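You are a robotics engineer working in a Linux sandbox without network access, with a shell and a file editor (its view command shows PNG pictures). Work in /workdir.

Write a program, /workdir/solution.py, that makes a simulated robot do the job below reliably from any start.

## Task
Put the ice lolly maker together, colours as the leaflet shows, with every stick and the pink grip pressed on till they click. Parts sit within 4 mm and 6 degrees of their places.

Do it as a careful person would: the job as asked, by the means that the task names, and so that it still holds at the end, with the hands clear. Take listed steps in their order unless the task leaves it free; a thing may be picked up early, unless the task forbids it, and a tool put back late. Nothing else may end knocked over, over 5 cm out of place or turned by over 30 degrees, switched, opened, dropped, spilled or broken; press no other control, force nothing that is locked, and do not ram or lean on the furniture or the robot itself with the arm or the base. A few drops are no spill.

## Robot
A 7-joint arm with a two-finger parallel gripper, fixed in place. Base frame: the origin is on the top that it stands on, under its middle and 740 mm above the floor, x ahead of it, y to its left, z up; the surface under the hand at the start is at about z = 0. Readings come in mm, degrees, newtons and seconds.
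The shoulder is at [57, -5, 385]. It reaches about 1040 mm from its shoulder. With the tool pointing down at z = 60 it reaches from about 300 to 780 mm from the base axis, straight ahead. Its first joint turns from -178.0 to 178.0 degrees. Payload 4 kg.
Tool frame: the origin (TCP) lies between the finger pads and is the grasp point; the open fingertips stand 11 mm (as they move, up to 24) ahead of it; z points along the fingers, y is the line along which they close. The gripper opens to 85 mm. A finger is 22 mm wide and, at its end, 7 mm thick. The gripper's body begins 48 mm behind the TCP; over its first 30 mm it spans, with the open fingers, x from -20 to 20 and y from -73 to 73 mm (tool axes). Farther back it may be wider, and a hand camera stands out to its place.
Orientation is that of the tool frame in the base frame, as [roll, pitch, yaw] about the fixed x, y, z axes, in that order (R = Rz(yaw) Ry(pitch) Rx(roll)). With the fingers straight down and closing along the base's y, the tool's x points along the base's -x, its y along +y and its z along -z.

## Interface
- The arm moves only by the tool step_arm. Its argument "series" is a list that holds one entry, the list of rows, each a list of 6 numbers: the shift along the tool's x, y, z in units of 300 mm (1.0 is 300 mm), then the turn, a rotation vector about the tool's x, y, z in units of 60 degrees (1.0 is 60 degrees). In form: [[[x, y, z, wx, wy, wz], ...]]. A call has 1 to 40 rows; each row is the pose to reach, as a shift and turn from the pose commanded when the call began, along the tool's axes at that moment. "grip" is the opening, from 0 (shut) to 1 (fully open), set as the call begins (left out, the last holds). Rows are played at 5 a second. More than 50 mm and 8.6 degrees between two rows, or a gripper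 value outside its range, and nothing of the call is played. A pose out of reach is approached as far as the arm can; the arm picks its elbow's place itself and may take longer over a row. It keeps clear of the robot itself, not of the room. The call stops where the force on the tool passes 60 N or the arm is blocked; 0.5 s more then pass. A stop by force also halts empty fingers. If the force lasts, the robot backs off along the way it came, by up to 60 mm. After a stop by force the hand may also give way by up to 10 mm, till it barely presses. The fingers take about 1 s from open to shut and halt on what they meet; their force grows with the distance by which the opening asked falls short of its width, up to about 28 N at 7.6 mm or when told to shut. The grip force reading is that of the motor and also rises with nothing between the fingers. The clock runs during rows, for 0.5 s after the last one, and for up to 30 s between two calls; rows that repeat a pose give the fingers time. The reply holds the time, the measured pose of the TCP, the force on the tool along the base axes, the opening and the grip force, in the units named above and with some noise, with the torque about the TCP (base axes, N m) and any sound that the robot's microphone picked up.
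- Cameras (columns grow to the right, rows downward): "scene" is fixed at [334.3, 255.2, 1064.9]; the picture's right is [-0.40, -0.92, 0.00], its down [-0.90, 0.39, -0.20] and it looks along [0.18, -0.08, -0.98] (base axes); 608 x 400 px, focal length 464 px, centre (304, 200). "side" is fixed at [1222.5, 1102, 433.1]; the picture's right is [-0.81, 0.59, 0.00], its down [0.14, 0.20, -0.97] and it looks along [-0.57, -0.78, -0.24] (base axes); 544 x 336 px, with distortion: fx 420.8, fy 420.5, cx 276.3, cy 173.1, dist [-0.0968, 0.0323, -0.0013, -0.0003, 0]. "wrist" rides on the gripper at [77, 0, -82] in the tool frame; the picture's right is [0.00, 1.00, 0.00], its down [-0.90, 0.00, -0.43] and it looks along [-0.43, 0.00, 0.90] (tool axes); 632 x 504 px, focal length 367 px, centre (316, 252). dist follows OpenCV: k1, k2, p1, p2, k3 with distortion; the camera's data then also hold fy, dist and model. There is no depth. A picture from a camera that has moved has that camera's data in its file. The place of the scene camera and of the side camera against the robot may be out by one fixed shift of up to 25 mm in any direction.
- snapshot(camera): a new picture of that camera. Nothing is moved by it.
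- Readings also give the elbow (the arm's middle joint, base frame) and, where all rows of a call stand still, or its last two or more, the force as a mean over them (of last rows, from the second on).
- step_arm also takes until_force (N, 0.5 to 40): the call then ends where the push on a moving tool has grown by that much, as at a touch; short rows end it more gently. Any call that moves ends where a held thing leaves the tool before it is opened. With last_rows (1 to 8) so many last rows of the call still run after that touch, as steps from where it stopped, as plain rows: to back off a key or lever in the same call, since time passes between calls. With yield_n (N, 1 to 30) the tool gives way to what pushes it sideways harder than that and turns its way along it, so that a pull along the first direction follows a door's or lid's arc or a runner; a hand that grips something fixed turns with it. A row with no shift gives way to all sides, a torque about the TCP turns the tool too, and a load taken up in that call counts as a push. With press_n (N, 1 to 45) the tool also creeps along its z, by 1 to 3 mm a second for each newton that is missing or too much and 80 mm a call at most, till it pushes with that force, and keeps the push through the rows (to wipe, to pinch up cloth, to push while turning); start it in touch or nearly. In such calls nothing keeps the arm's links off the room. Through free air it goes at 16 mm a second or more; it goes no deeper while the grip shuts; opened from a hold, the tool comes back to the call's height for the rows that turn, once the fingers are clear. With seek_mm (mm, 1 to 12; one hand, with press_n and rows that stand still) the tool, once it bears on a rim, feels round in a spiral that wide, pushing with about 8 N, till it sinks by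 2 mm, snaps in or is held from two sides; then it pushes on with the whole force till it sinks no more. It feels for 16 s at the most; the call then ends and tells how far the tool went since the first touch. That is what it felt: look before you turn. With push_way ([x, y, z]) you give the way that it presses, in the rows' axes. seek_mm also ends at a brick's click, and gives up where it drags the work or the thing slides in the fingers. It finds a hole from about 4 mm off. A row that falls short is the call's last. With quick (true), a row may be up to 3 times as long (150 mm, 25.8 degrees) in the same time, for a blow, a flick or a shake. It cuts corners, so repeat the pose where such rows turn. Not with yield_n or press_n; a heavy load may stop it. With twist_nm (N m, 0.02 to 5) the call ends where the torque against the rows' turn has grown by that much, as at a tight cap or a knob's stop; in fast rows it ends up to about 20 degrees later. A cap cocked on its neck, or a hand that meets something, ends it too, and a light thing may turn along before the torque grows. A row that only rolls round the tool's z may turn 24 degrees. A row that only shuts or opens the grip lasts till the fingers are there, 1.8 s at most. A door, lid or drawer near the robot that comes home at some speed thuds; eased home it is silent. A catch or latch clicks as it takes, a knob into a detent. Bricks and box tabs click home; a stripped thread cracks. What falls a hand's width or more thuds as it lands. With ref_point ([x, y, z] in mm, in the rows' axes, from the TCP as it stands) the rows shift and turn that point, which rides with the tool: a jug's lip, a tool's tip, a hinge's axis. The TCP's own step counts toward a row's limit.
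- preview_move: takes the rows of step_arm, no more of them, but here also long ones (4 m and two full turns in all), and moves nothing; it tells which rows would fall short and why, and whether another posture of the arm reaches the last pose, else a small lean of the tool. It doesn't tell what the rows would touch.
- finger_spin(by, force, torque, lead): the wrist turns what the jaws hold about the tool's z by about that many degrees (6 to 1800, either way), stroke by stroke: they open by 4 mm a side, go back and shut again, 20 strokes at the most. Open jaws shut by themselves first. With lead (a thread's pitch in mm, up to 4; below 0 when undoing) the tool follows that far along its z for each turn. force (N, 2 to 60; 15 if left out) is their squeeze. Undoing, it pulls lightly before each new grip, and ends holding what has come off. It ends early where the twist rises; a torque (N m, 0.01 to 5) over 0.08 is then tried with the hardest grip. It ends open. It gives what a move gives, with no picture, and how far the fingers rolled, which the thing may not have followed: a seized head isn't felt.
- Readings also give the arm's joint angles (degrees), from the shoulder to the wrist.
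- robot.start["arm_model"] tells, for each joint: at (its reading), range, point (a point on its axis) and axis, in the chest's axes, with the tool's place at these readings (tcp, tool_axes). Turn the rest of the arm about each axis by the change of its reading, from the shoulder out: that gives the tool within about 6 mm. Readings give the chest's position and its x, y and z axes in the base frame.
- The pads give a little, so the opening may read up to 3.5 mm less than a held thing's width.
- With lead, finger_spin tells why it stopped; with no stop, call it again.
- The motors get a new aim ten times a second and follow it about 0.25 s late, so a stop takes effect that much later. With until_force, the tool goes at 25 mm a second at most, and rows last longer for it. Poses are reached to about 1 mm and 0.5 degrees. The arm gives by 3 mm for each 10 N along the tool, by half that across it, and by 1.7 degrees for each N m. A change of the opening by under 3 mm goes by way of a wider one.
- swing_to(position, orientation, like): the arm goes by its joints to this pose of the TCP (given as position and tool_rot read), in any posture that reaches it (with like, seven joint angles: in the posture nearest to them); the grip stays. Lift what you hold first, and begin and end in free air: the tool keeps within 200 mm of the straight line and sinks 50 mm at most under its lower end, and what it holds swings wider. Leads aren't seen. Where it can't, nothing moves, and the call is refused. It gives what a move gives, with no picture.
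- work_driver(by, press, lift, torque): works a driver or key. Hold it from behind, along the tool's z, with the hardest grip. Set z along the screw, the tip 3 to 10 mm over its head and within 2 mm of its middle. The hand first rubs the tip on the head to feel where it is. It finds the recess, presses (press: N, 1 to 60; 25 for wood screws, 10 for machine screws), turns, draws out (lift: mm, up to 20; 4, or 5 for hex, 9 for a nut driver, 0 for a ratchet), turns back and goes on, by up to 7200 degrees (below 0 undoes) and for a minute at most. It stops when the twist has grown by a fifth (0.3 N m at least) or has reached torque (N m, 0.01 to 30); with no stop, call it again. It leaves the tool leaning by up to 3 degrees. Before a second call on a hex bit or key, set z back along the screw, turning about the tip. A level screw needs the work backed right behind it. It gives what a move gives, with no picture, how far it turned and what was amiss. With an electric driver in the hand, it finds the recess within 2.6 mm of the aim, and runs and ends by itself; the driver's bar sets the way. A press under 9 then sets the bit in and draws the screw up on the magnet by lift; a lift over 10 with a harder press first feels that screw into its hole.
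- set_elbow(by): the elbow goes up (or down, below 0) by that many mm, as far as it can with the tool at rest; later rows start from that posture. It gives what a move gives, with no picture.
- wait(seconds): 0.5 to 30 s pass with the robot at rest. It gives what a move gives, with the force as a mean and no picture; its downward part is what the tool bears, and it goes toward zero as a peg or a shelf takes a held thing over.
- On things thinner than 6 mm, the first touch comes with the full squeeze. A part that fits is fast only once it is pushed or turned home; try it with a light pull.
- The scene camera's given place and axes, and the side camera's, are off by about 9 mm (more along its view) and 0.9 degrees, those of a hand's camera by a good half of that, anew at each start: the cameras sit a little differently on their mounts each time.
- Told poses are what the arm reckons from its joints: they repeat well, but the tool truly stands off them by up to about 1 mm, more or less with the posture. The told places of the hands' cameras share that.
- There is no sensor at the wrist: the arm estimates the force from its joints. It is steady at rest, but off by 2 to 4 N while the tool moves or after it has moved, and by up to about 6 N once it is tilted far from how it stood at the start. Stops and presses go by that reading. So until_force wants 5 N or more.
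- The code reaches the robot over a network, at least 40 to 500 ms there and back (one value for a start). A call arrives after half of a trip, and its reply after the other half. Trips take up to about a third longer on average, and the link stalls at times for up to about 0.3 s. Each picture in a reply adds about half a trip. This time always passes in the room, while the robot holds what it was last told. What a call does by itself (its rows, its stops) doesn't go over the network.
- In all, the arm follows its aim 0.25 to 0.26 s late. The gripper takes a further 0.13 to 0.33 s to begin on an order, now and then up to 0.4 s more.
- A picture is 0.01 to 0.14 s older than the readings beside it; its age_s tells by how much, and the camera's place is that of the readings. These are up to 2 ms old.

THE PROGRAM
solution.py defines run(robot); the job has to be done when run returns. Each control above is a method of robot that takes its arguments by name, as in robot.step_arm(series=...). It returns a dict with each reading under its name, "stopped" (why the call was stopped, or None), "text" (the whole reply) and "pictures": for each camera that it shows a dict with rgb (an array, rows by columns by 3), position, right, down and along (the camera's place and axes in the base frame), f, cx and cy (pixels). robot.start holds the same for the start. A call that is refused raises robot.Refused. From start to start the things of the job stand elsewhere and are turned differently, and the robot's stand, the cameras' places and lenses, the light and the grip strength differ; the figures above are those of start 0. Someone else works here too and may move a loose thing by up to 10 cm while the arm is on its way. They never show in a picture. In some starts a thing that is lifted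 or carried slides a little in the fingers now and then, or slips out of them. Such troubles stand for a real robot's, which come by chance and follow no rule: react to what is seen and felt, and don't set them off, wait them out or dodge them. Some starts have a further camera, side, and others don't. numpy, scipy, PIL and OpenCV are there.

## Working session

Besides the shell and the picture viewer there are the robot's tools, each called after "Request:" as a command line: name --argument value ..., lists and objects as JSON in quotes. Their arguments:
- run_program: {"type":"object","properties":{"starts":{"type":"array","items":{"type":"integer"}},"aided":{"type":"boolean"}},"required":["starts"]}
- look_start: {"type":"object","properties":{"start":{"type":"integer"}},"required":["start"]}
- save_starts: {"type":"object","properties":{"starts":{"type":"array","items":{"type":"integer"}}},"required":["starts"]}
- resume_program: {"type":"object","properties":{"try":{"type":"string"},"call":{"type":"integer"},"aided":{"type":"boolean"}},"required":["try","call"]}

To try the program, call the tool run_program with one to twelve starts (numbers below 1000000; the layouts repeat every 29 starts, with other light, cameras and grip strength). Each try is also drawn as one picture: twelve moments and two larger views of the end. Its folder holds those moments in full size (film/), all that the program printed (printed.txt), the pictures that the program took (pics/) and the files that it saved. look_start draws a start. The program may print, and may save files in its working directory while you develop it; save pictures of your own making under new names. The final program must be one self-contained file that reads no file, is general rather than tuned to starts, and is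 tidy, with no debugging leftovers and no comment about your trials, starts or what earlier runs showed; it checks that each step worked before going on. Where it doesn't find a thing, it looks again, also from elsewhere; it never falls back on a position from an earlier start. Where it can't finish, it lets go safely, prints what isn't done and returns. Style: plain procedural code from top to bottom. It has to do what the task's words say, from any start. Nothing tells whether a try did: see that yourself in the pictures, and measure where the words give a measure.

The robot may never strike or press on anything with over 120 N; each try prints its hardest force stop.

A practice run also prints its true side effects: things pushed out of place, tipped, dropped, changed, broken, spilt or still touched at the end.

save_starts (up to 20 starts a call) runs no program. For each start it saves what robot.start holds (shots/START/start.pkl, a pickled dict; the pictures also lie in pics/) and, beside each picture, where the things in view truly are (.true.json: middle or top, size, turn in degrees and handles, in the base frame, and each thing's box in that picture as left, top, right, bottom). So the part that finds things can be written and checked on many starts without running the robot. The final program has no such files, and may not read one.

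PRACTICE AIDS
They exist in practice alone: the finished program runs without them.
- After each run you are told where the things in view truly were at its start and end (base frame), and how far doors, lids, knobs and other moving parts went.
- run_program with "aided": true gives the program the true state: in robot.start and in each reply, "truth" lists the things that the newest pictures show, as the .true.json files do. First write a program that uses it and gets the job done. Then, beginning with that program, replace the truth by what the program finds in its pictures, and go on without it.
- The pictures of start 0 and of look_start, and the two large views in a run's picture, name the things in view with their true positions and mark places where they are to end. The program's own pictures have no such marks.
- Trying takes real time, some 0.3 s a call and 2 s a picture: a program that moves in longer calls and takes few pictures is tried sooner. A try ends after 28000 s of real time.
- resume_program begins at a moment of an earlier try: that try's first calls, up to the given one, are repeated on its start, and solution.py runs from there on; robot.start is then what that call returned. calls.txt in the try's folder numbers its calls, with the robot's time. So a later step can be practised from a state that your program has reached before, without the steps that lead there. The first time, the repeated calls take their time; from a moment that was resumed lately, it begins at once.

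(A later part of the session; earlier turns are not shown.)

```bash
cd /workdir && ls && wc -l src/*
```

```text
a_tmp.py
b_tmp.py
build.sh
colours.pkl
colours2.pkl
dbg.py
drop.py
dv.py
fake.py
falls.py
fit1.py
fit2.py
hp.py
lg.sh
meas.py
mont.py
par1.pkl
par2.pkl
perturb.py
pics
probe_head.py
probe_sw.py
rp.py
run_survey.py
runs
sheet.py
shots
shots.py
solution.py
src
src_012
src_019b
src_021
start0
stats.py
surveys
surveys2
t_cal.py
t_cal2.py
t_cal3.py
t_col.py
t_drag.py
t_fall.py
t_gt.py
t_hold.py
t_holds.py
t_leaf.py
t_plan.py
t_plan2.py
t_plan3.py
t_rec.py
t_scene.py
topview.py
tr.py
trk.py
up.py
v
   331 src/p1_models.py
   289 src/p2_vision.py
   295 src/p3_motion.py
   274 src/p4_look.py
   175 src/p4b_find.py
   336 src/p5_plan.py
   514 src/p6_task.py
  2214 total
```

```bash
cd /workdir && cat src/p1_models* src/p2_vision*
```

```text
"""Puts the ice lolly maker together in the order and the colours of its leaflet.

Lengths are in mm and angles in degrees. Poses are 4 x 4 matrices in the robot's base frame.
"""
from itertools import islice

import cv2
import numpy as np
from scipy.spatial import ConvexHull
from scipy.spatial.transform import Rotation

inv = np.linalg.inv
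norm = np.linalg.norm
UP = np.array([0.0, 0.0, 1.0])


# ---------------------------------------------------------------- poses

def frame(position=(0, 0, 0), turn=(0, 0, 0)):
    """The pose (or poses) with this position and rotation vector."""
    position, turn = np.broadcast_arrays(np.asarray(position, float), np.asarray(turn, float))
    pose = np.zeros(position.shape[:-1] + (4, 4))
    turns = Rotation.from_rotvec(turn.reshape(-1, 3).copy(), degrees=True).as_matrix()
    pose[..., :3, :3] = turns.reshape(position.shape + (3,))
    pose[..., :3, 3] = position
    pose[..., 3, 3] = 1
    return pose


def about(axis, angles):
    return frame(turn=np.multiply.outer(np.asarray(angles, float), np.eye(3)["xyz".index(axis)]))


def twist(pose):
    """The shift and the rotation vector of a pose."""
    return np.r_[pose[:3, 3], Rotation.from_matrix(pose[:3, :3]).as_rotvec(degrees=True)]


def apply(pose, points):
    return np.asarray(points) @ np.swapaxes(pose[..., :3, :3], -1, -2) + pose[..., None, :3, 3]


def spot(pose, point):
    return pose[..., :3, :3] @ np.asarray(point, float) + pose[..., :3, 3]


def shifted(pose, by):
    pose = pose.copy()
    pose[..., :3, 3] += by
    return pose


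def unit(vectors):
    return vectors / np.maximum(norm(vectors, axis=-1, keepdims=True), 1e-9)


def tilt(pose):
    return np.degrees(np.arccos(np.clip(pose[..., 2, 2], -1, 1)))


def grid(*axes):
    return np.stack(np.meshgrid(*axes, indexing="ij"), -1).reshape(-1, len(axes)).astype(float)


# ---------------------------------------------------------------- shapes

def rounded(length, width, radius, z, x=0, y=0):
    """An anticlockwise rectangle with round corners."""
    angles = np.radians(np.add.outer([0, 90, 180, 270], [0, 30, 60, 90])).ravel()
    corners = np.repeat([[1, 1], [-1, 1], [-1, -1], [1, -1]], 4, 0) * [length / 2 - radius, width / 2 - radius]
    ring = corners + radius * np.c_[np.cos(angles), np.sin(angles)] + [x, y]
    return np.c_[ring, np.full(16, z)]


def oval(length, width, z):
    """The anticlockwise superellipse that the moulds and the caps have as their section."""
    angles = np.radians(np.arange(0, 360, 15))
    ring = np.c_[np.cos(angles), np.sin(angles)]
    ring /= norm(ring, 5, axis=1, keepdims=True)
    return np.c_[ring * [length / 2, width / 2], np.full(len(ring), z)]


def pillow(length, width, low, high, radius, x=0):
    """A block with rounded edges."""
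    rings = []
    for angle in np.radians([0, 40, 80]):
        inset, rise = radius * (1 - np.cos(angle)), radius * (1 - np.sin(angle))
        for z in (low + rise, high - rise):
            rings.append(rounded(length - 2 * inset, width - 2 * inset, radius - inset, z, x))
    return np.vstack(rings)


def plate(length, width, radius, z, hole, centres, x=0, y=0):
    """The rims of a plate with holes, each with the material on its left."""
    holes = [rounded(*hole, 2, z, x + dx, y + dy)[::-1] for dx, dy in centres]
    return [rounded(length, width, radius, z, x, y)] + holes


def block(x, y, z):
    """A box from its ranges: its pose and its half sizes."""
    ranges = np.array([x, y, z], float)
    return frame(ranges.mean(1)), np.ptp(ranges, axis=1) / 2


def slab(length, width, low, high, x=0, y=0):
    return block((x - length / 2, x + length / 2), (y - width / 2, y + width / 2), (low, high))


def placed(pose, boxes):
    return [(pose @ middle, half) for middle, half in boxes]


def corners(box):
    return apply(box[0], grid((-1, 1), (-1, 1), (-1, 1)) * box[1])


def stack(section, length, width, heights, inset=0):
    """Points round a column whose length and width run between two values."""
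    shares = np.linspace(0, 1, len(heights))
    rings = [section(np.interp(s, (0, 1), length) - inset, np.interp(s, (0, 1), width) - inset, z)
             for s, z in zip(shares, heights)]
    return np.vstack([ring[::3] for ring in rings])


DECK_HOLES = grid((43, -43), (-66, 0, 66))[:, ::-1]  # the back row first; the stand's pink strip is its front
STICK_RACK, STICK_HOLES = (217.5, 10), grid((-42.5, 42.5), (-70, 0, 70))
MOULD_RACK, MOULD_HOLES = (-192.5, 10), grid((-32.5, 32.5), (-80, 0, 80))
BOARD_TOP = 20

# solids: convex pieces that make the outline; rims: edges of flat tops; creases: edges within the outline;
# boxes: what has to be kept clear of; skin: points on the surface; core: a point well inside the outline.
SHAPES = {
    "deck": dict(
        solids=[], rims=plate(214.4, 132.4, 8.4, 4, (45.3, 25.5), DECK_HOLES),
        creases=[rounded(40, 22.2, 3, 26), rounded(30.5, 12.7, 1, 26)],
        boxes=[slab(214, 132, 0, 4), slab(40, 22, 4, 26)],
        skin=np.vstack([grid(np.linspace(-102, 102, 9), (-62, -22, 0, 22, 62), [2]),
                        grid((-100, -33, 33, 100), (-43, 43), [2]), grid((-18, 18), (-9, 9), [25])]),
        core=(0, 0, 4)),
    "mould": dict(
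        solids=[np.vstack([oval(50.1, 27.7, 68), oval(50.1, 27.7, 80)]),
                np.vstack([oval(36, 19.7, 0), oval(44.4, 24.3, 68)])],
        rims=[], creases=[oval(41.2, 22.6, 80), oval(50.1, 27.7, 80), oval(50.1, 27.7, 68)],
        boxes=[slab(50, 28, 68, 80), slab(44, 24, 34, 68), slab(40, 22, 0, 34)],
        skin=np.vstack([stack(oval, (36, 43), (19.7, 23.5), (1, 20, 38, 56)),
                        stack(oval, (50, 50), (28, 28), (68, 79))]),
        core=(0, 0, 55)),
    "stick": dict(
        solids=[np.vstack([oval(52, 28.5, 0), oval(52, 28.5, 4)]), pillow(24.3, 12, 0, 42.2, 4.6),
                np.vstack([oval(40.5, 21.8, 0), oval(38, 20.8, -6)]),
                np.vstack([grid((-6.2, 6.2), (-0.9, 0.9), (-6, -48.4)), grid((-3.1, 3.1), (-0.9, 0.9), [-55])])],
        rims=[], creases=[oval(52, 28.5, 0), oval(52, 28.5, 4), oval(38, 20.8, -6), oval(40.5, 21.8, 0)],
        boxes=[slab(52, 28.5, 0, 4), slab(24, 12, 4, 42), slab(40, 22, -6, 0), slab(12.5, 3, -55, -6)],
        skin=np.vstack([oval(52, 28.5, 2)[::2], grid((-10, 10), (-5, 5), (12, 26, 40)),
                        grid((-5, 5), [0], (-12, -22, -32, -42)), [[0, 0, -54]]]),
        core=(0, 0, 3)),
    "grip": dict(
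        solids=[pillow(72, 18.2, 40.2, 56, 4.9), np.vstack([rounded(40, 22, 2.4, 0), rounded(40, 22, 2.4, 41.4)])],
        rims=[], creases=[rounded(40, 22, 2.4, 0), rounded(40, 22, 2.4, 41.4)],
        boxes=[slab(72, 18, 40, 56), slab(40, 22, 0, 41)],
        skin=np.vstack([grid((-34, -17, 0, 17, 34), (-8, 8), (42, 54)), grid((-19, 0, 19), (-10, 10), (1, 14, 28))]),
        core=(0, 0, 34)),
    "stand": dict(
        solids=[pillow(5, 130, 4, 72, 1.5, -104.5), pillow(5, 130, 4, 72, 1.5, 104.5),
                np.vstack([grid((-15.1, 15.1), (-6.1, 6.1), (5, 118)), grid((-12, 12), (-3.5, 3.5), [124])])],
        rims=[], creases=[],
        boxes=[slab(216, 132, 0, 4), slab(6, 132, 4, 72, -104.5), slab(6, 132, 4, 72, 104.5),
               slab(204, 4, 4, 25, 0, -63.3), slab(30, 12, 4, 124)],
        core=(0, 0, 72)),
    "racks": dict(
        solids=[], creases=[],
        rims=(plate(156.2, 196.1, 5, 80, (41.2, 21.9), STICK_HOLES, *STICK_RACK)
              + plate(116.4, 230.2, 5, 50, (23.6, 41.3), MOULD_HOLES, *MOULD_RACK))),
}

for each in SHAPES.values():
    each["planes"] = [np.unique(ConvexHull(solid).equations.round(4), axis=0) for solid in each["solids"]]

# The drying board with its racks and the frame for the stand, and the bench round it, in the board's frame.
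STAND_ON_BOARD = frame((0, -55, BOARD_TOP))
BOARD = [slab(830, 280, -20, BOARD_TOP), slab(236, 152, BOARD_TOP, 26, 0, -55),
         slab(156, 196, 74, 80, *STICK_RACK), slab(156, 6, 20, 74, 217.5, -85), slab(156, 6, 20, 74, 217.5, 105),
         slab(116, 230, 44, 50, *MOULD_RACK), slab(116, 6, 20, 44, -192.5, -102), slab(116, 6, 20, 44, -192.5, 122)]
BENCH = [block((-2000, 2000), (-2000, 2000), (-200, 0)),  # its top
         block((-2000, 2000), (420, 900), (0, 2000)),  # the wall
         block((-1200, -570), (-100, 900), (0, 2000)),  # the shelves
         block((690, 2000), (-400, 420), (0, 90)), block((780, 2000), (-20, 420), (0, 300))]  # the next workplace
BENCH_X, BENCH_Y = (-600, 620), (-400, 330)
BENCH_CORNER = np.array([BENCH_X[0], BENCH_Y[0]])
CARRY_ZONE = np.array([[-450, -280, -np.inf], [620, 380, 380]])
LEAFLET_FACE = frame((0, -96, 0), (60, 0, 0))
LEAFLET = placed(LEAFLET_FACE, [block((-220, 220), (-8, 312), (-24, 9))]) + [block((-220, 220), (-40, 105), (0, 70))]
FROM_ABOVE, FROM_ABOVE_SCALE = LEAFLET_FACE @ frame((102, 46, 0)), 0.52  # the leaflet's picture of the filled deck

# The robot's foot plate, riser, first link and pole, in the base frame.
ROBOT_FOOT = [block((-92, 121), (-131, 218), (68, 101))]
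ROBOT_FOOT += [(about("z", a) @ frame((0, 0, 34)), np.array([122, 33, 34.0])) for a in range(0, 180, 30)]
ROBOT_FOOT += [(frame((60, 0, 270), (0, 0, a)), np.array([48, 21, 170.0])) for a in range(0, 180, 45)]
ROBOT_FOOT += [slab(80, 80, 100, 1500, -57, 174)]

COLOURS = ("red", "orange", "yellow", "green", "blue", "purple")
STAND, DECK, GRIP = "white stand", "pale deck", "pink grip"
CLICKING = ("stick", "grip")
SEAT_HEIGHT = {"deck": 72, "mould": -64, "stick": 16, "grip": 98}


def in_order(colours):
    """The parts in the order of the leaflet's steps, for these colours from the back row on."""
    return [DECK] + [f"{colour} {kind}" for kind in ("mould", "stick") for colour in colours] + [GRIP]


PARTS = in_order(COLOURS)


def colour_of(name):
    return name.split()[0]


def kind_of(name):
    return name.split()[1]


def shape_of(name):
    return SHAPES[kind_of(name)]


def carrier_of(name):
    return STAND if name in (DECK, GRIP) else DECK


def skin_radius(name):
    """How far a part's surface may stand out from its skin points."""
    return 8 if name == DECK else 3


def nearest_twin(pose, other):
    """Every part looks the same after half a turn: the one of its two poses that is nearer to the other."""
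    return pose if pose[:3, 0] @ other[:3, 0] + pose[:3, 1] @ other[:3, 1] >= 0 else pose @ about("z", 180)


def apart(pose, other, point=(0, 0, 0)):
    """The distance and the angle between two poses of a part."""
    turn = twist(inv(other) @ nearest_twin(pose, other))[3:]
    return norm(spot(pose, point) - spot(other, point)), norm(turn)


# ---------------------------------------------------------------- the hand

FULL_OPENING = 85
PAD_WIDTH, PAD_LENGTH = 22, 37.5


def fingertip(opening):
    """How far the fingertips stand ahead of the TCP: the fingers swing on links of 57.5 mm."""
    return np.sqrt(57.5 ** 2 - (np.asarray(opening) / 2 - 5.5) ** 2) - 32.8


def finger_joints(opening):
    """y and z of one finger's pad corner, its two knuckles, its elbow and the root of its inner link."""
    pad = np.array([opening / 2, fingertip(opening)])
    swing = np.arcsin(37 / 57.5) - np.arcsin((opening / 2 - 5.5) / 57.5) - 0.12
    elbow = [30.6 + 31.7 * np.cos(swing), -83.5 + 31.7 * np.sin(swing)]
    return pad, pad + [7.5, -44.5], pad + [25.5, -51], np.array(elbow), np.array([13.2, -77.5])


def finger_solids(opening):
    """Convex pieces that cover the fingers in the hand camera's picture, in the tool frame."""
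    pad, inner, outer, elbow, root = finger_joints(opening)
    disc = 7.5 * np.c_[np.cos(np.arange(8) * np.pi / 4), np.sin(np.arange(8) * np.pi / 4)]
    sections = [(11, pad + grid((0, 7.5), (0, -PAD_LENGTH))),
                (7.5, pad + [[7, -2], [11, -5], [15, -42], [7, -42]]),
                (20, np.vstack([inner + disc, root + disc])),
                (14, np.vstack([inner + disc, outer + disc])),
                (14, np.vstack([outer + disc, elbow + disc]))]
    return [np.array([[x, side * y, z] for x in (-half, half) for y, z in section])
            for side in (-1, 1) for half, section in sections]


def hand_balls(opening):
    """Balls (x, y, z, radius) that fill the hand, in the tool frame; the pads' come first."""
    pad, inner, outer, elbow, root = finger_joints(opening)
    pads = [[x, pad[0] + 3.75, pad[1] - z, 3.75] for x in (-7.3, -2.4, 2.4, 7.3) for z in (3.7, 9, 15, 21, 27, 34)]
    pads += [[x, pad[0] + y, pad[1] - 1, 1] for x in (-10, -5, 0, 5, 10) for y in (1, 6.5)]
    links = [[x, pad[0] + 7 + z / 10, pad[1] - z, 4] for x in (-3.5, 3.5) for z in (8, 16, 24, 32)]
    for start, end, across, count in ((inner, root, (-13, 0, 13), 4), (inner, outer, (-7, 7), 3),
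                                      (outer, elbow, (-7, 7), 4), (elbow, root, (0,), 3)):
        links += [[x, y, z, 7] for x in across for y, z in np.linspace(start, end, count)]
    body = [[0, y, -70, 20] for y in (-18, 0, 18)] + [[0, 0, z, 39] for z in (-105, -130, -160, -190, -220)]
    body += [[0, 0, -255, 48], [0, 0, -305, 65]]
    body += [[83, 0, -95, 21], [55, 0, -112, 12], [-45, -8, -92, 17], [-45, 8, -92, 17], [-45, 0, -106, 19]]
    body += [[64, y, -149, 19] for y in (-30, -10, 10, 30)]
    mirror = [1, -1, 1, 1]
    return np.vstack([pads, np.multiply(pads, mirror), links, np.multiply(links, mirror), body])


def clearance(points, radii, boxes, limit=40):
    """For each set of balls, the least distance to the boxes, up to the limit."""
    points = np.asarray(points, np.float32)
    radii = np.broadcast_to(np.asarray(radii, np.float32), points.shape[:-1]).ravel()
    flat = points.reshape(-1, 3)
    least = np.full(len(flat), limit, np.float32)
    if len(flat) and boxes:
        reach = limit + radii.max()
        columns = np.ascontiguousarray(flat.T)
        middles, halves = np.array([box[0] for box in boxes]), np.array([box[1] for box in boxes])
        extents = (abs(middles[:, :3, :3]) @ halves[..., None])[..., 0] + reach
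        within = (middles[:, :3, 3] + extents > columns.min(1)) & (middles[:, :3, 3] - extents < columns.max(1))
        for middle, half, extent in zip(*(column[within.all(1)] for column in (middles, halves, extents))):
            near = np.flatnonzero(abs(columns[0] - middle[0, 3]) < extent[0])
            for axis in (2, 1):
                near = near[abs(columns[axis, near] - middle[axis, 3]) < extent[axis]]
            over = abs(middle[:3, :3].T @ (columns[:, near] - middle[:3, 3:])) - half[:, None]
            gap = norm(np.maximum(over, 0), axis=0) + np.minimum(over.max(0), 0) - radii[near]
            least[near] = np.minimum(least[near], gap)
    return least.reshape(points.shape[:-1]).min(-1, initial=limit)


def first_hit(eye, rays, boxes):
    """How many times its length each ray runs from the eye before it meets a box."""
    if not boxes or not len(rays):
        return np.full(len(rays), np.inf)
    poses, halves = np.array([b[0] for b in boxes]), np.array([b[1] for b in boxes])[:, None] - 0.8
    start = (eye - poses[:, None, :3, 3]) @ poses[:, :3, :3]
< truncated lines 324-325 >
...-halves - start) / way, (halves - start) / way
    enter, leave = np.minimum(first, second).max(2), np.maximum(first, second).min(2)
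    return np.where((enter < leave) & (leave > 0), enter, np.inf).min(0)


def hidden(points, eye, boxes):
    return first_hit(eye, points - eye, boxes) < 1


# ---------------------------------------------------------------- pictures

LABELS = ["other", "red", "orange", "yellow", "green", "blue", "purple", "pink", "pale",
          "grey", "white", "walnut", "oak", "hand", "twin"]
LABEL = {name: number for number, name in enumerate(LABELS)}
NEUTRAL, WOOD = ("grey", "white"), ("walnut", "oak")
PART_LABELS = np.array([0 < number <= LABEL["pale"] for number in range(len(LABELS))])


def label_colours(rgb):
    """The colour class of each pixel of a white-balanced picture."""
    hsv = cv2.cvtColor(cv2.GaussianBlur(rgb, (0, 0), 0.7), cv2.COLOR_RGB2HSV)
    hue, saturation, value = (hsv[..., 0] + 34) % 360 - 34, hsv[..., 1], hsv[..., 2]
    chroma = saturation * value
    oak = (hue > 31) & (hue < 48) & (saturation > 0.25) & (value > 40)
    light = np.percentile(value[oak], 70) if oak.mean() > 0.03 else 0.75 * np.percentile(value, 97)

    def hues(low, high, least):
        return (hue >= low) & (hue < high) & (saturation > least) & (chroma > 8)

    classes = {
        "walnut": hues(5, 40, 0.2) & (value < 0.75 * light),
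        "oak": oak & (value > 0.6 * light),
        "grey": (saturation < 0.2) & (value > 0.35 * light),
        "white": (saturation < 0.09) & (value > 0.85 * light),
        "pale": hues(175, 206, 0.21) & (value > 0.4 * light),
        "pink": hues(-34, -7, 0.25),
        "red": hues(-7, 11, 0.52) | hues(-7, 7, 0.33),
        "orange": hues(11, 31, 0.7) | hues(8, 31, 0.92) | hues(11, 27, 0.6) & (value > 0.35 * light)
        | hues(11, 10 + 22 * saturation, 0.38) & (value > 0.6 * light) | hues(9, 26, 0.28) & (value > 0.95 * light),
        "yellow": hues(31, 64, 0.7) | hues(42, 64, 0.33) & (value > 0.5 * light),
        "green": hues(66, 145, 0.26),
        "blue": hues(207, 238, 0.42) | hues(214, 247, 0.26),
        "purple": hues(249, 326, 0.25)}
    labels = np.zeros(rgb.shape[:2], np.uint8)
    for name, mask in classes.items():
        if PART_LABELS[LABEL[name]]:
            mask = cv2.morphologyEx(mask.astype(np.uint8), cv2.MORPH_OPEN, np.ones((3, 3), np.uint8)) > 0
        labels[mask] = LABEL[name]
    return labels


def told_camera(picture):
    pose = frame(picture["position"])
    axes = np.array([picture["right"], picture["down"], picture["along"]]).T
    pose[:3, :3] = Rotation.from_matrix(axes).as_matrix()
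    return pose


def make_view(picture, gains=(1, 1, 1), mount_error=np.eye(4)):
    rgb = picture["rgb"].astype(np.float32) * np.asarray(gains, np.float32)
    told = told_camera(picture)
    return dict(picture=picture, rgb=rgb, labels=label_colours(rgb), told=told, camera=told @ mount_error,
                focal=picture["f"], centre=np.array([picture["cx"], picture["cy"]]) - 0.5, poses={}, blockers=[])


def project(view, points):
    """The pixels and the depths of points."""
    local = (points - view["camera"][:3, 3]) @ view["camera"][:3, :3]
    depth = np.maximum(local[..., 2], 1)
    return local[..., :2] * (view["focal"] / depth)[..., None] + view["centre"], depth


def rays_of(view, pixels):
    return np.c_[(pixels - view["centre"]) / view["focal"], np.ones(len(pixels))] @ view["camera"][:3, :3].T


def unproject(view, pixels, z):
    """The points at height z that the pixels show."""
    rays, eye = rays_of(view, pixels), view["camera"][:3, 3]
    return eye + rays * ((z - eye[2]) / np.minimum(rays[:, 2], -0.02))[..., None]


def lookup(image, pixels, outside=0):
    column, row = np.rint(pixels[..., 0]).astype(int), np.rint(pixels[..., 1]).astype(int)
    within = (column >= 0) & (column < image.shape[1]) & (row >= 0) & (row < image.shape[0])
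    return np.where(within, image[np.where(within, row, 0), np.where(within, column, 0)], outside)


def labels_at(view, pixels):
    """The classes of the pixels; what lies outside the picture counts as hidden by the hand."""
    return lookup(view["labels"], pixels, LABEL["hand"])


def paint(view, solids, grow=0):
    """The mask of the convex solids in the picture."""
    mask = np.zeros(view["labels"].shape, np.uint8)
    for solid in solids:
        pixels, depth = project(view, solid)
        if depth.max() > 20:
            cv2.fillConvexPoly(mask, cv2.convexHull(np.clip(pixels, -3e4, 3e4).round().astype(np.int32)), 1)
    return (cv2.dilate(mask, np.ones((2 * grow + 1,) * 2, np.uint8)) if grow else mask) > 0


def cover_fingers(view, tool, opening):
    view["labels"][paint(view, [apply(tool, solid) for solid in finger_solids(opening)], 3)] = LABEL["hand"]


# ---------------------------------------------------------------- fitting outlines

def along_ring(view, ring, spacing):
    """Evenly spaced points of a closed line, with its direction there and their pixels."""
    following = np.roll(ring, -1, 0)
    lengths = norm(project(view, following)[0] - project(view, ring)[0], axis=1) + 1e-9
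    ends = np.cumsum(lengths)
    marks = np.arange(spacing / 2, min(ends[-1], 4000), spacing)
    side = np.searchsorted(ends, marks)
    ways = following[side] - ring[side]
    points = following[side] - ways * ((ends[side] - marks) / lengths[side])[:, None]
    return points, unit(ways)


def picture_normals(view, points, ways):
    """The pixels of points on a line and the line's normals there, to its right as the camera sees it."""
    pixels = project(view, points)[0]
    tangents = unit(project(view, points + 0.1 * ways)[0] - pixels)
    return pixels, np.c_[-tangents[:, 1], tangents[:, 0]]


def behind_itself(points, eye, shape, pose):
    """Which points of a shape its own solids hide from the eye."""
    start = spot(inv(pose), eye)
    rays, behind = apply(inv(pose), points) - start, np.zeros(len(points), bool)
    for planes in shape["planes"]:
        rates = rays @ planes[:, :3].T + 1e-9
        shares = -(planes[:, :3] @ start + planes[:, 3] + 0.15) / rates
        enter, leave = np.where(rates < 0, shares, 0).max(1), np.where(rates > 0, shares, 1).min(1)
        behind |= enter < np.minimum(leave, 1)
    return behind


def outline(view, shape, pose, blockers, spacing=4, creases=False):
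    """Visible points of a shape's edges: place, pixel, outward normal and whether within its own colour."""
    eye = view["camera"][:3, 3]
    hulls, found = [], [np.zeros((0, 8))]
    for solid in shape["solids"]:
        solid = apply(pose, solid)
        pixels, depth = project(view, solid)
        if depth.min() > 15:
            order = cv2.convexHull(pixels.astype(np.float32), clockwise=True, returnPoints=False).ravel()
            hulls.append((solid[order], pixels[order]))
    rings = [ring for ring, _ in hulls] + [apply(pose, ring) for ring in shape["creases"] if creases and hulls]
    for number, ring in enumerate(rings):
        points, ways = along_ring(view, ring, spacing)
        pixels, normals = picture_normals(view, points, ways)
        inner, on_hull = np.full(len(points), number >= len(hulls)), np.zeros(len(points), bool)
        for _, hull in hulls[:number] + hulls[number + 1:]:
            outward = unit(np.roll(hull, -1, 0) - hull)[:, ::-1] * [-1, 1]
            inner |= ((pixels + 2 * normals) @ outward.T <= (hull * outward).sum(1)).all(1)
            on_hull |= abs((pixels @ outward.T - (hull * outward).sum(1)).max(1)) < 1.5
        keep = ~inner
        if creases:
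            keep[inner] = ~behind_itself(points[inner], eye, shape, pose) & ~on_hull[inner]
        found.append(np.c_[points, pixels, normals, inner][keep])
    if shape["rims"] and (eye - pose[:3, 3]) @ pose[:3, 2] > 0:
        own = placed(pose, shape.get("boxes", []))
        for crease, rings in ((False, shape["rims"]), (True, shape["creases"] if creases else [])):
            for ring in rings:
                points, ways = along_ring(view, apply(pose, ring), spacing)
                pixels, normals = picture_normals(view, points, ways)
                sight = unit(eye - points)
                wall_seen = (np.cross(ways, pose[:3, 2]) * sight).sum(1) > 0.03
                keep = (sight @ pose[:3, 2] > 0.25) & ~hidden(points, eye, own)
                found.append(np.c_[points, pixels, normals, wall_seen | crease][keep])
    edge = np.vstack(found)
    for offset in (-3, 3):
        edge = edge[labels_at(view, edge[:, 3:5] + offset * edge[:, 5:7]) != LABEL["hand"]]
    edge[labels_at(view, edge[:, 3:5] + 3 * edge[:, 5:7]) == LABEL["twin"], 7] = 1
    edge = edge[creases | (edge[:, 7] == 0)]
    edge = edge[~hidden(edge[:, :3], eye, blockers + view["blockers"])]
    return edge[:, :3], edge[:, 3:5], edge[:, 5:7], edge[:, 7] > 0


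def colour_border(view, pixels, normals, wanted, reach):
    """How far along each normal the wanted colours end, or NaN."""
    steps = np.arange(-np.ceil(reach) - 1, np.ceil(reach) + 2)
    labels = labels_at(view, pixels[:, None] + steps[:, None] * normals[:, None])
    inside = np.isin(labels, wanted)
    ends = inside[:, :-1] & ~inside[:, 1:] & (labels[:, 1:] != LABEL["hand"])
    middles = steps[:-1] + 0.5
    nearest = np.argmin(np.where(ends, abs(middles), np.inf), 1)
    return np.where(ends.any(1), middles[nearest], np.nan)


def contrast(view, pixels, normals, reach):
    """Steps of half a pixel along each normal, and how much the picture changes there."""
    steps = np.arange(-reach - 1, reach + 1.1, 0.5)
    where = (pixels[:, None] + steps[:, None] * normals[:, None]).astype(np.float32)
    sideways = (normals[:, None, ::-1] * [1, -1]).astype(np.float32)
    profile = sum(cv2.remap(view["rgb"], where + k * sideways, None, cv2.INTER_CUBIC,
                            borderMode=cv2.BORDER_REPLICATE) for k in (-1, 0, 1)) / 3
    return steps[1:-1], norm(profile[:, 2:] - profile[:, :-2], axis=2)


def sharpest_edge(view, pixels, normals, reach):
    """How far along each normal the picture changes most, or NaN."""
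    steps, change = contrast(view, pixels, normals, reach)
    steps, before, here, after = steps[1:-1], change[:, :-2], change[:, 1:-1], change[:, 2:]
    merit = np.where((here >= before) & (here > after) & (here > 5), here / (1 + (steps / reach) ** 2), 0)
    pick = np.arange(len(pixels)), merit.argmax(1)
    fine = 0.25 * (before[pick] - after[pick]) / (before[pick] - 2 * here[pick] + after[pick] - 1e-6)
    return np.where(merit[pick] > 0, steps[pick[1]] + fine, np.nan)


def edge_errors(view, shape, pose, blockers, wanted, reach):
    """Edge points, their distances from the edges seen (pixels) and how these change as the points move."""
    fine = reach <= 3
    points, pixels, normals, crease = outline(view, shape, pose, blockers, 3 if fine else 5, fine)
    if not len(points):
        return points, np.zeros(0), points
    errors = colour_border(view, pixels, normals, wanted, reach)
    if fine:
        start = np.where(crease | np.isnan(errors), 0, errors / 2)
        errors = start + sharpest_edge(view, pixels + start[:, None] * normals, normals, 2)
    depth = project(view, points)[1]
    slopes = np.c_[normals * view["focal"], -(normals * (pixels - view["centre"])).sum(1)] / depth[:, None]
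    seen = ~np.isnan(errors)
    return points[seen], errors[seen], slopes[seen] @ view["camera"][:3, :3].T


def twist_rows(points, slopes, pivot):
    """How the edge errors change with a shift and a turn of the points along the pivot's axes."""
    axes = pivot[:3, :3]
    return np.c_[slopes @ axes, np.radians(np.cross(points - pivot[:3, 3], slopes) @ axes)]


def robust_step(rows, errors, scale, drift, spread):
    """The change that best explains the errors, held back by a prior that has drifted so far."""
    prior = np.diag(1 / np.square(spread))
    step = np.zeros(len(spread))
    for _ in range(4):
        weights = 0.3 / (scale ** 2 + (errors - rows @ step) ** 2)
        step = np.linalg.solve(rows.T * weights @ rows + prior, rows.T * weights @ errors - prior @ drift)
    return step


def fit_pose(views, name, pose, blockers, reaches, spread=(20, 20, 20, 25, 25, 25), pivot=None):
    """Moves a thing's model onto its edges in the views; spread is the prior along the pivot's axes."""
    shape, wanted = shape_of(name), [LABEL[colour_of(name)], LABEL["twin"]]
    pivot = pose @ frame(shape["core"]) if pivot is None else pivot
    moved = np.eye(4)
    for reach in reaches:
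        now = pivot @ moved @ inv(pivot) @ pose
        parts = [edge_errors(view, shape, now, blockers, wanted, reach) for view in views]
        points, errors, slopes = (np.concatenate(column) for column in zip(*parts))
        step = robust_step(twist_rows(points, slopes, pivot @ moved), errors, max(0.5, reach / 4),
                           twist(moved), spread)
        moved = moved @ frame(step[:3], step[3:])
    return pivot @ moved @ inv(pivot) @ pose


def agreement(view, name, pose, blockers):
    """The length of a part's outline that the view bears out, and the length that it speaks against."""
    own = LABEL[colour_of(name)]
    points, pixels, normals, _ = outline(view, shape_of(name), pose, blockers)
    if not len(points):
        return np.zeros(2)
    lengths = 4 * project(view, points)[1] / view["focal"]
    match = ~np.isnan(colour_border(view, pixels, normals, [own, LABEL["twin"]], 2))
    inner = labels_at(view, pixels - 2 * normals)
    covered = PART_LABELS[inner] & (inner != own)
    return np.array([lengths[match & (inner != LABEL["twin"])].sum(), lengths[~match & ~covered].sum()])


def sharpness(view, name, pose, blockers):
    """How many points of a part's edges lie on edges of the picture, and how many there are; inner ones count half."""
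    points, pixels, normals, inner = outline(view, shape_of(name), pose, blockers, 3, True)
    if not len(points):
        return np.zeros(2)
    steps, change = contrast(view, pixels, normals, 5)
    on, off = change[:, abs(steps) <= 1].max(1), np.percentile(change, 40, axis=1)
    support = np.clip((on - off - 1.5) / (0.4 * change.max(1) + 2), 0, 1)
    within = labels_at(view, pixels - np.where(inner, 0, 4)[:, None] * normals)
    foreign = PART_LABELS[within] | np.isin(within, [LABEL[colour] for colour in WOOD])
    support[foreign & (within != LABEL[colour_of(name)])] *= 0.5
    return np.array([support, np.ones(len(points))]) @ np.where(inner, 0.5, 1)


def without_twin(view, name):
    """The view with the other part of the same colour marked as such."""
    for other, pose in view["poses"].items():
        if other != name and colour_of(other) == colour_of(name):
            twin = paint(view, [apply(pose, solid) for solid in shape_of(other)["solids"]], 2)
            twin &= view["labels"] == LABEL[colour_of(name)]
            return dict(view, labels=np.where(twin, np.uint8(LABEL["twin"]), view["labels"]),
                        blockers=placed(pose, shape_of(other)["boxes"]))
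    return view
```

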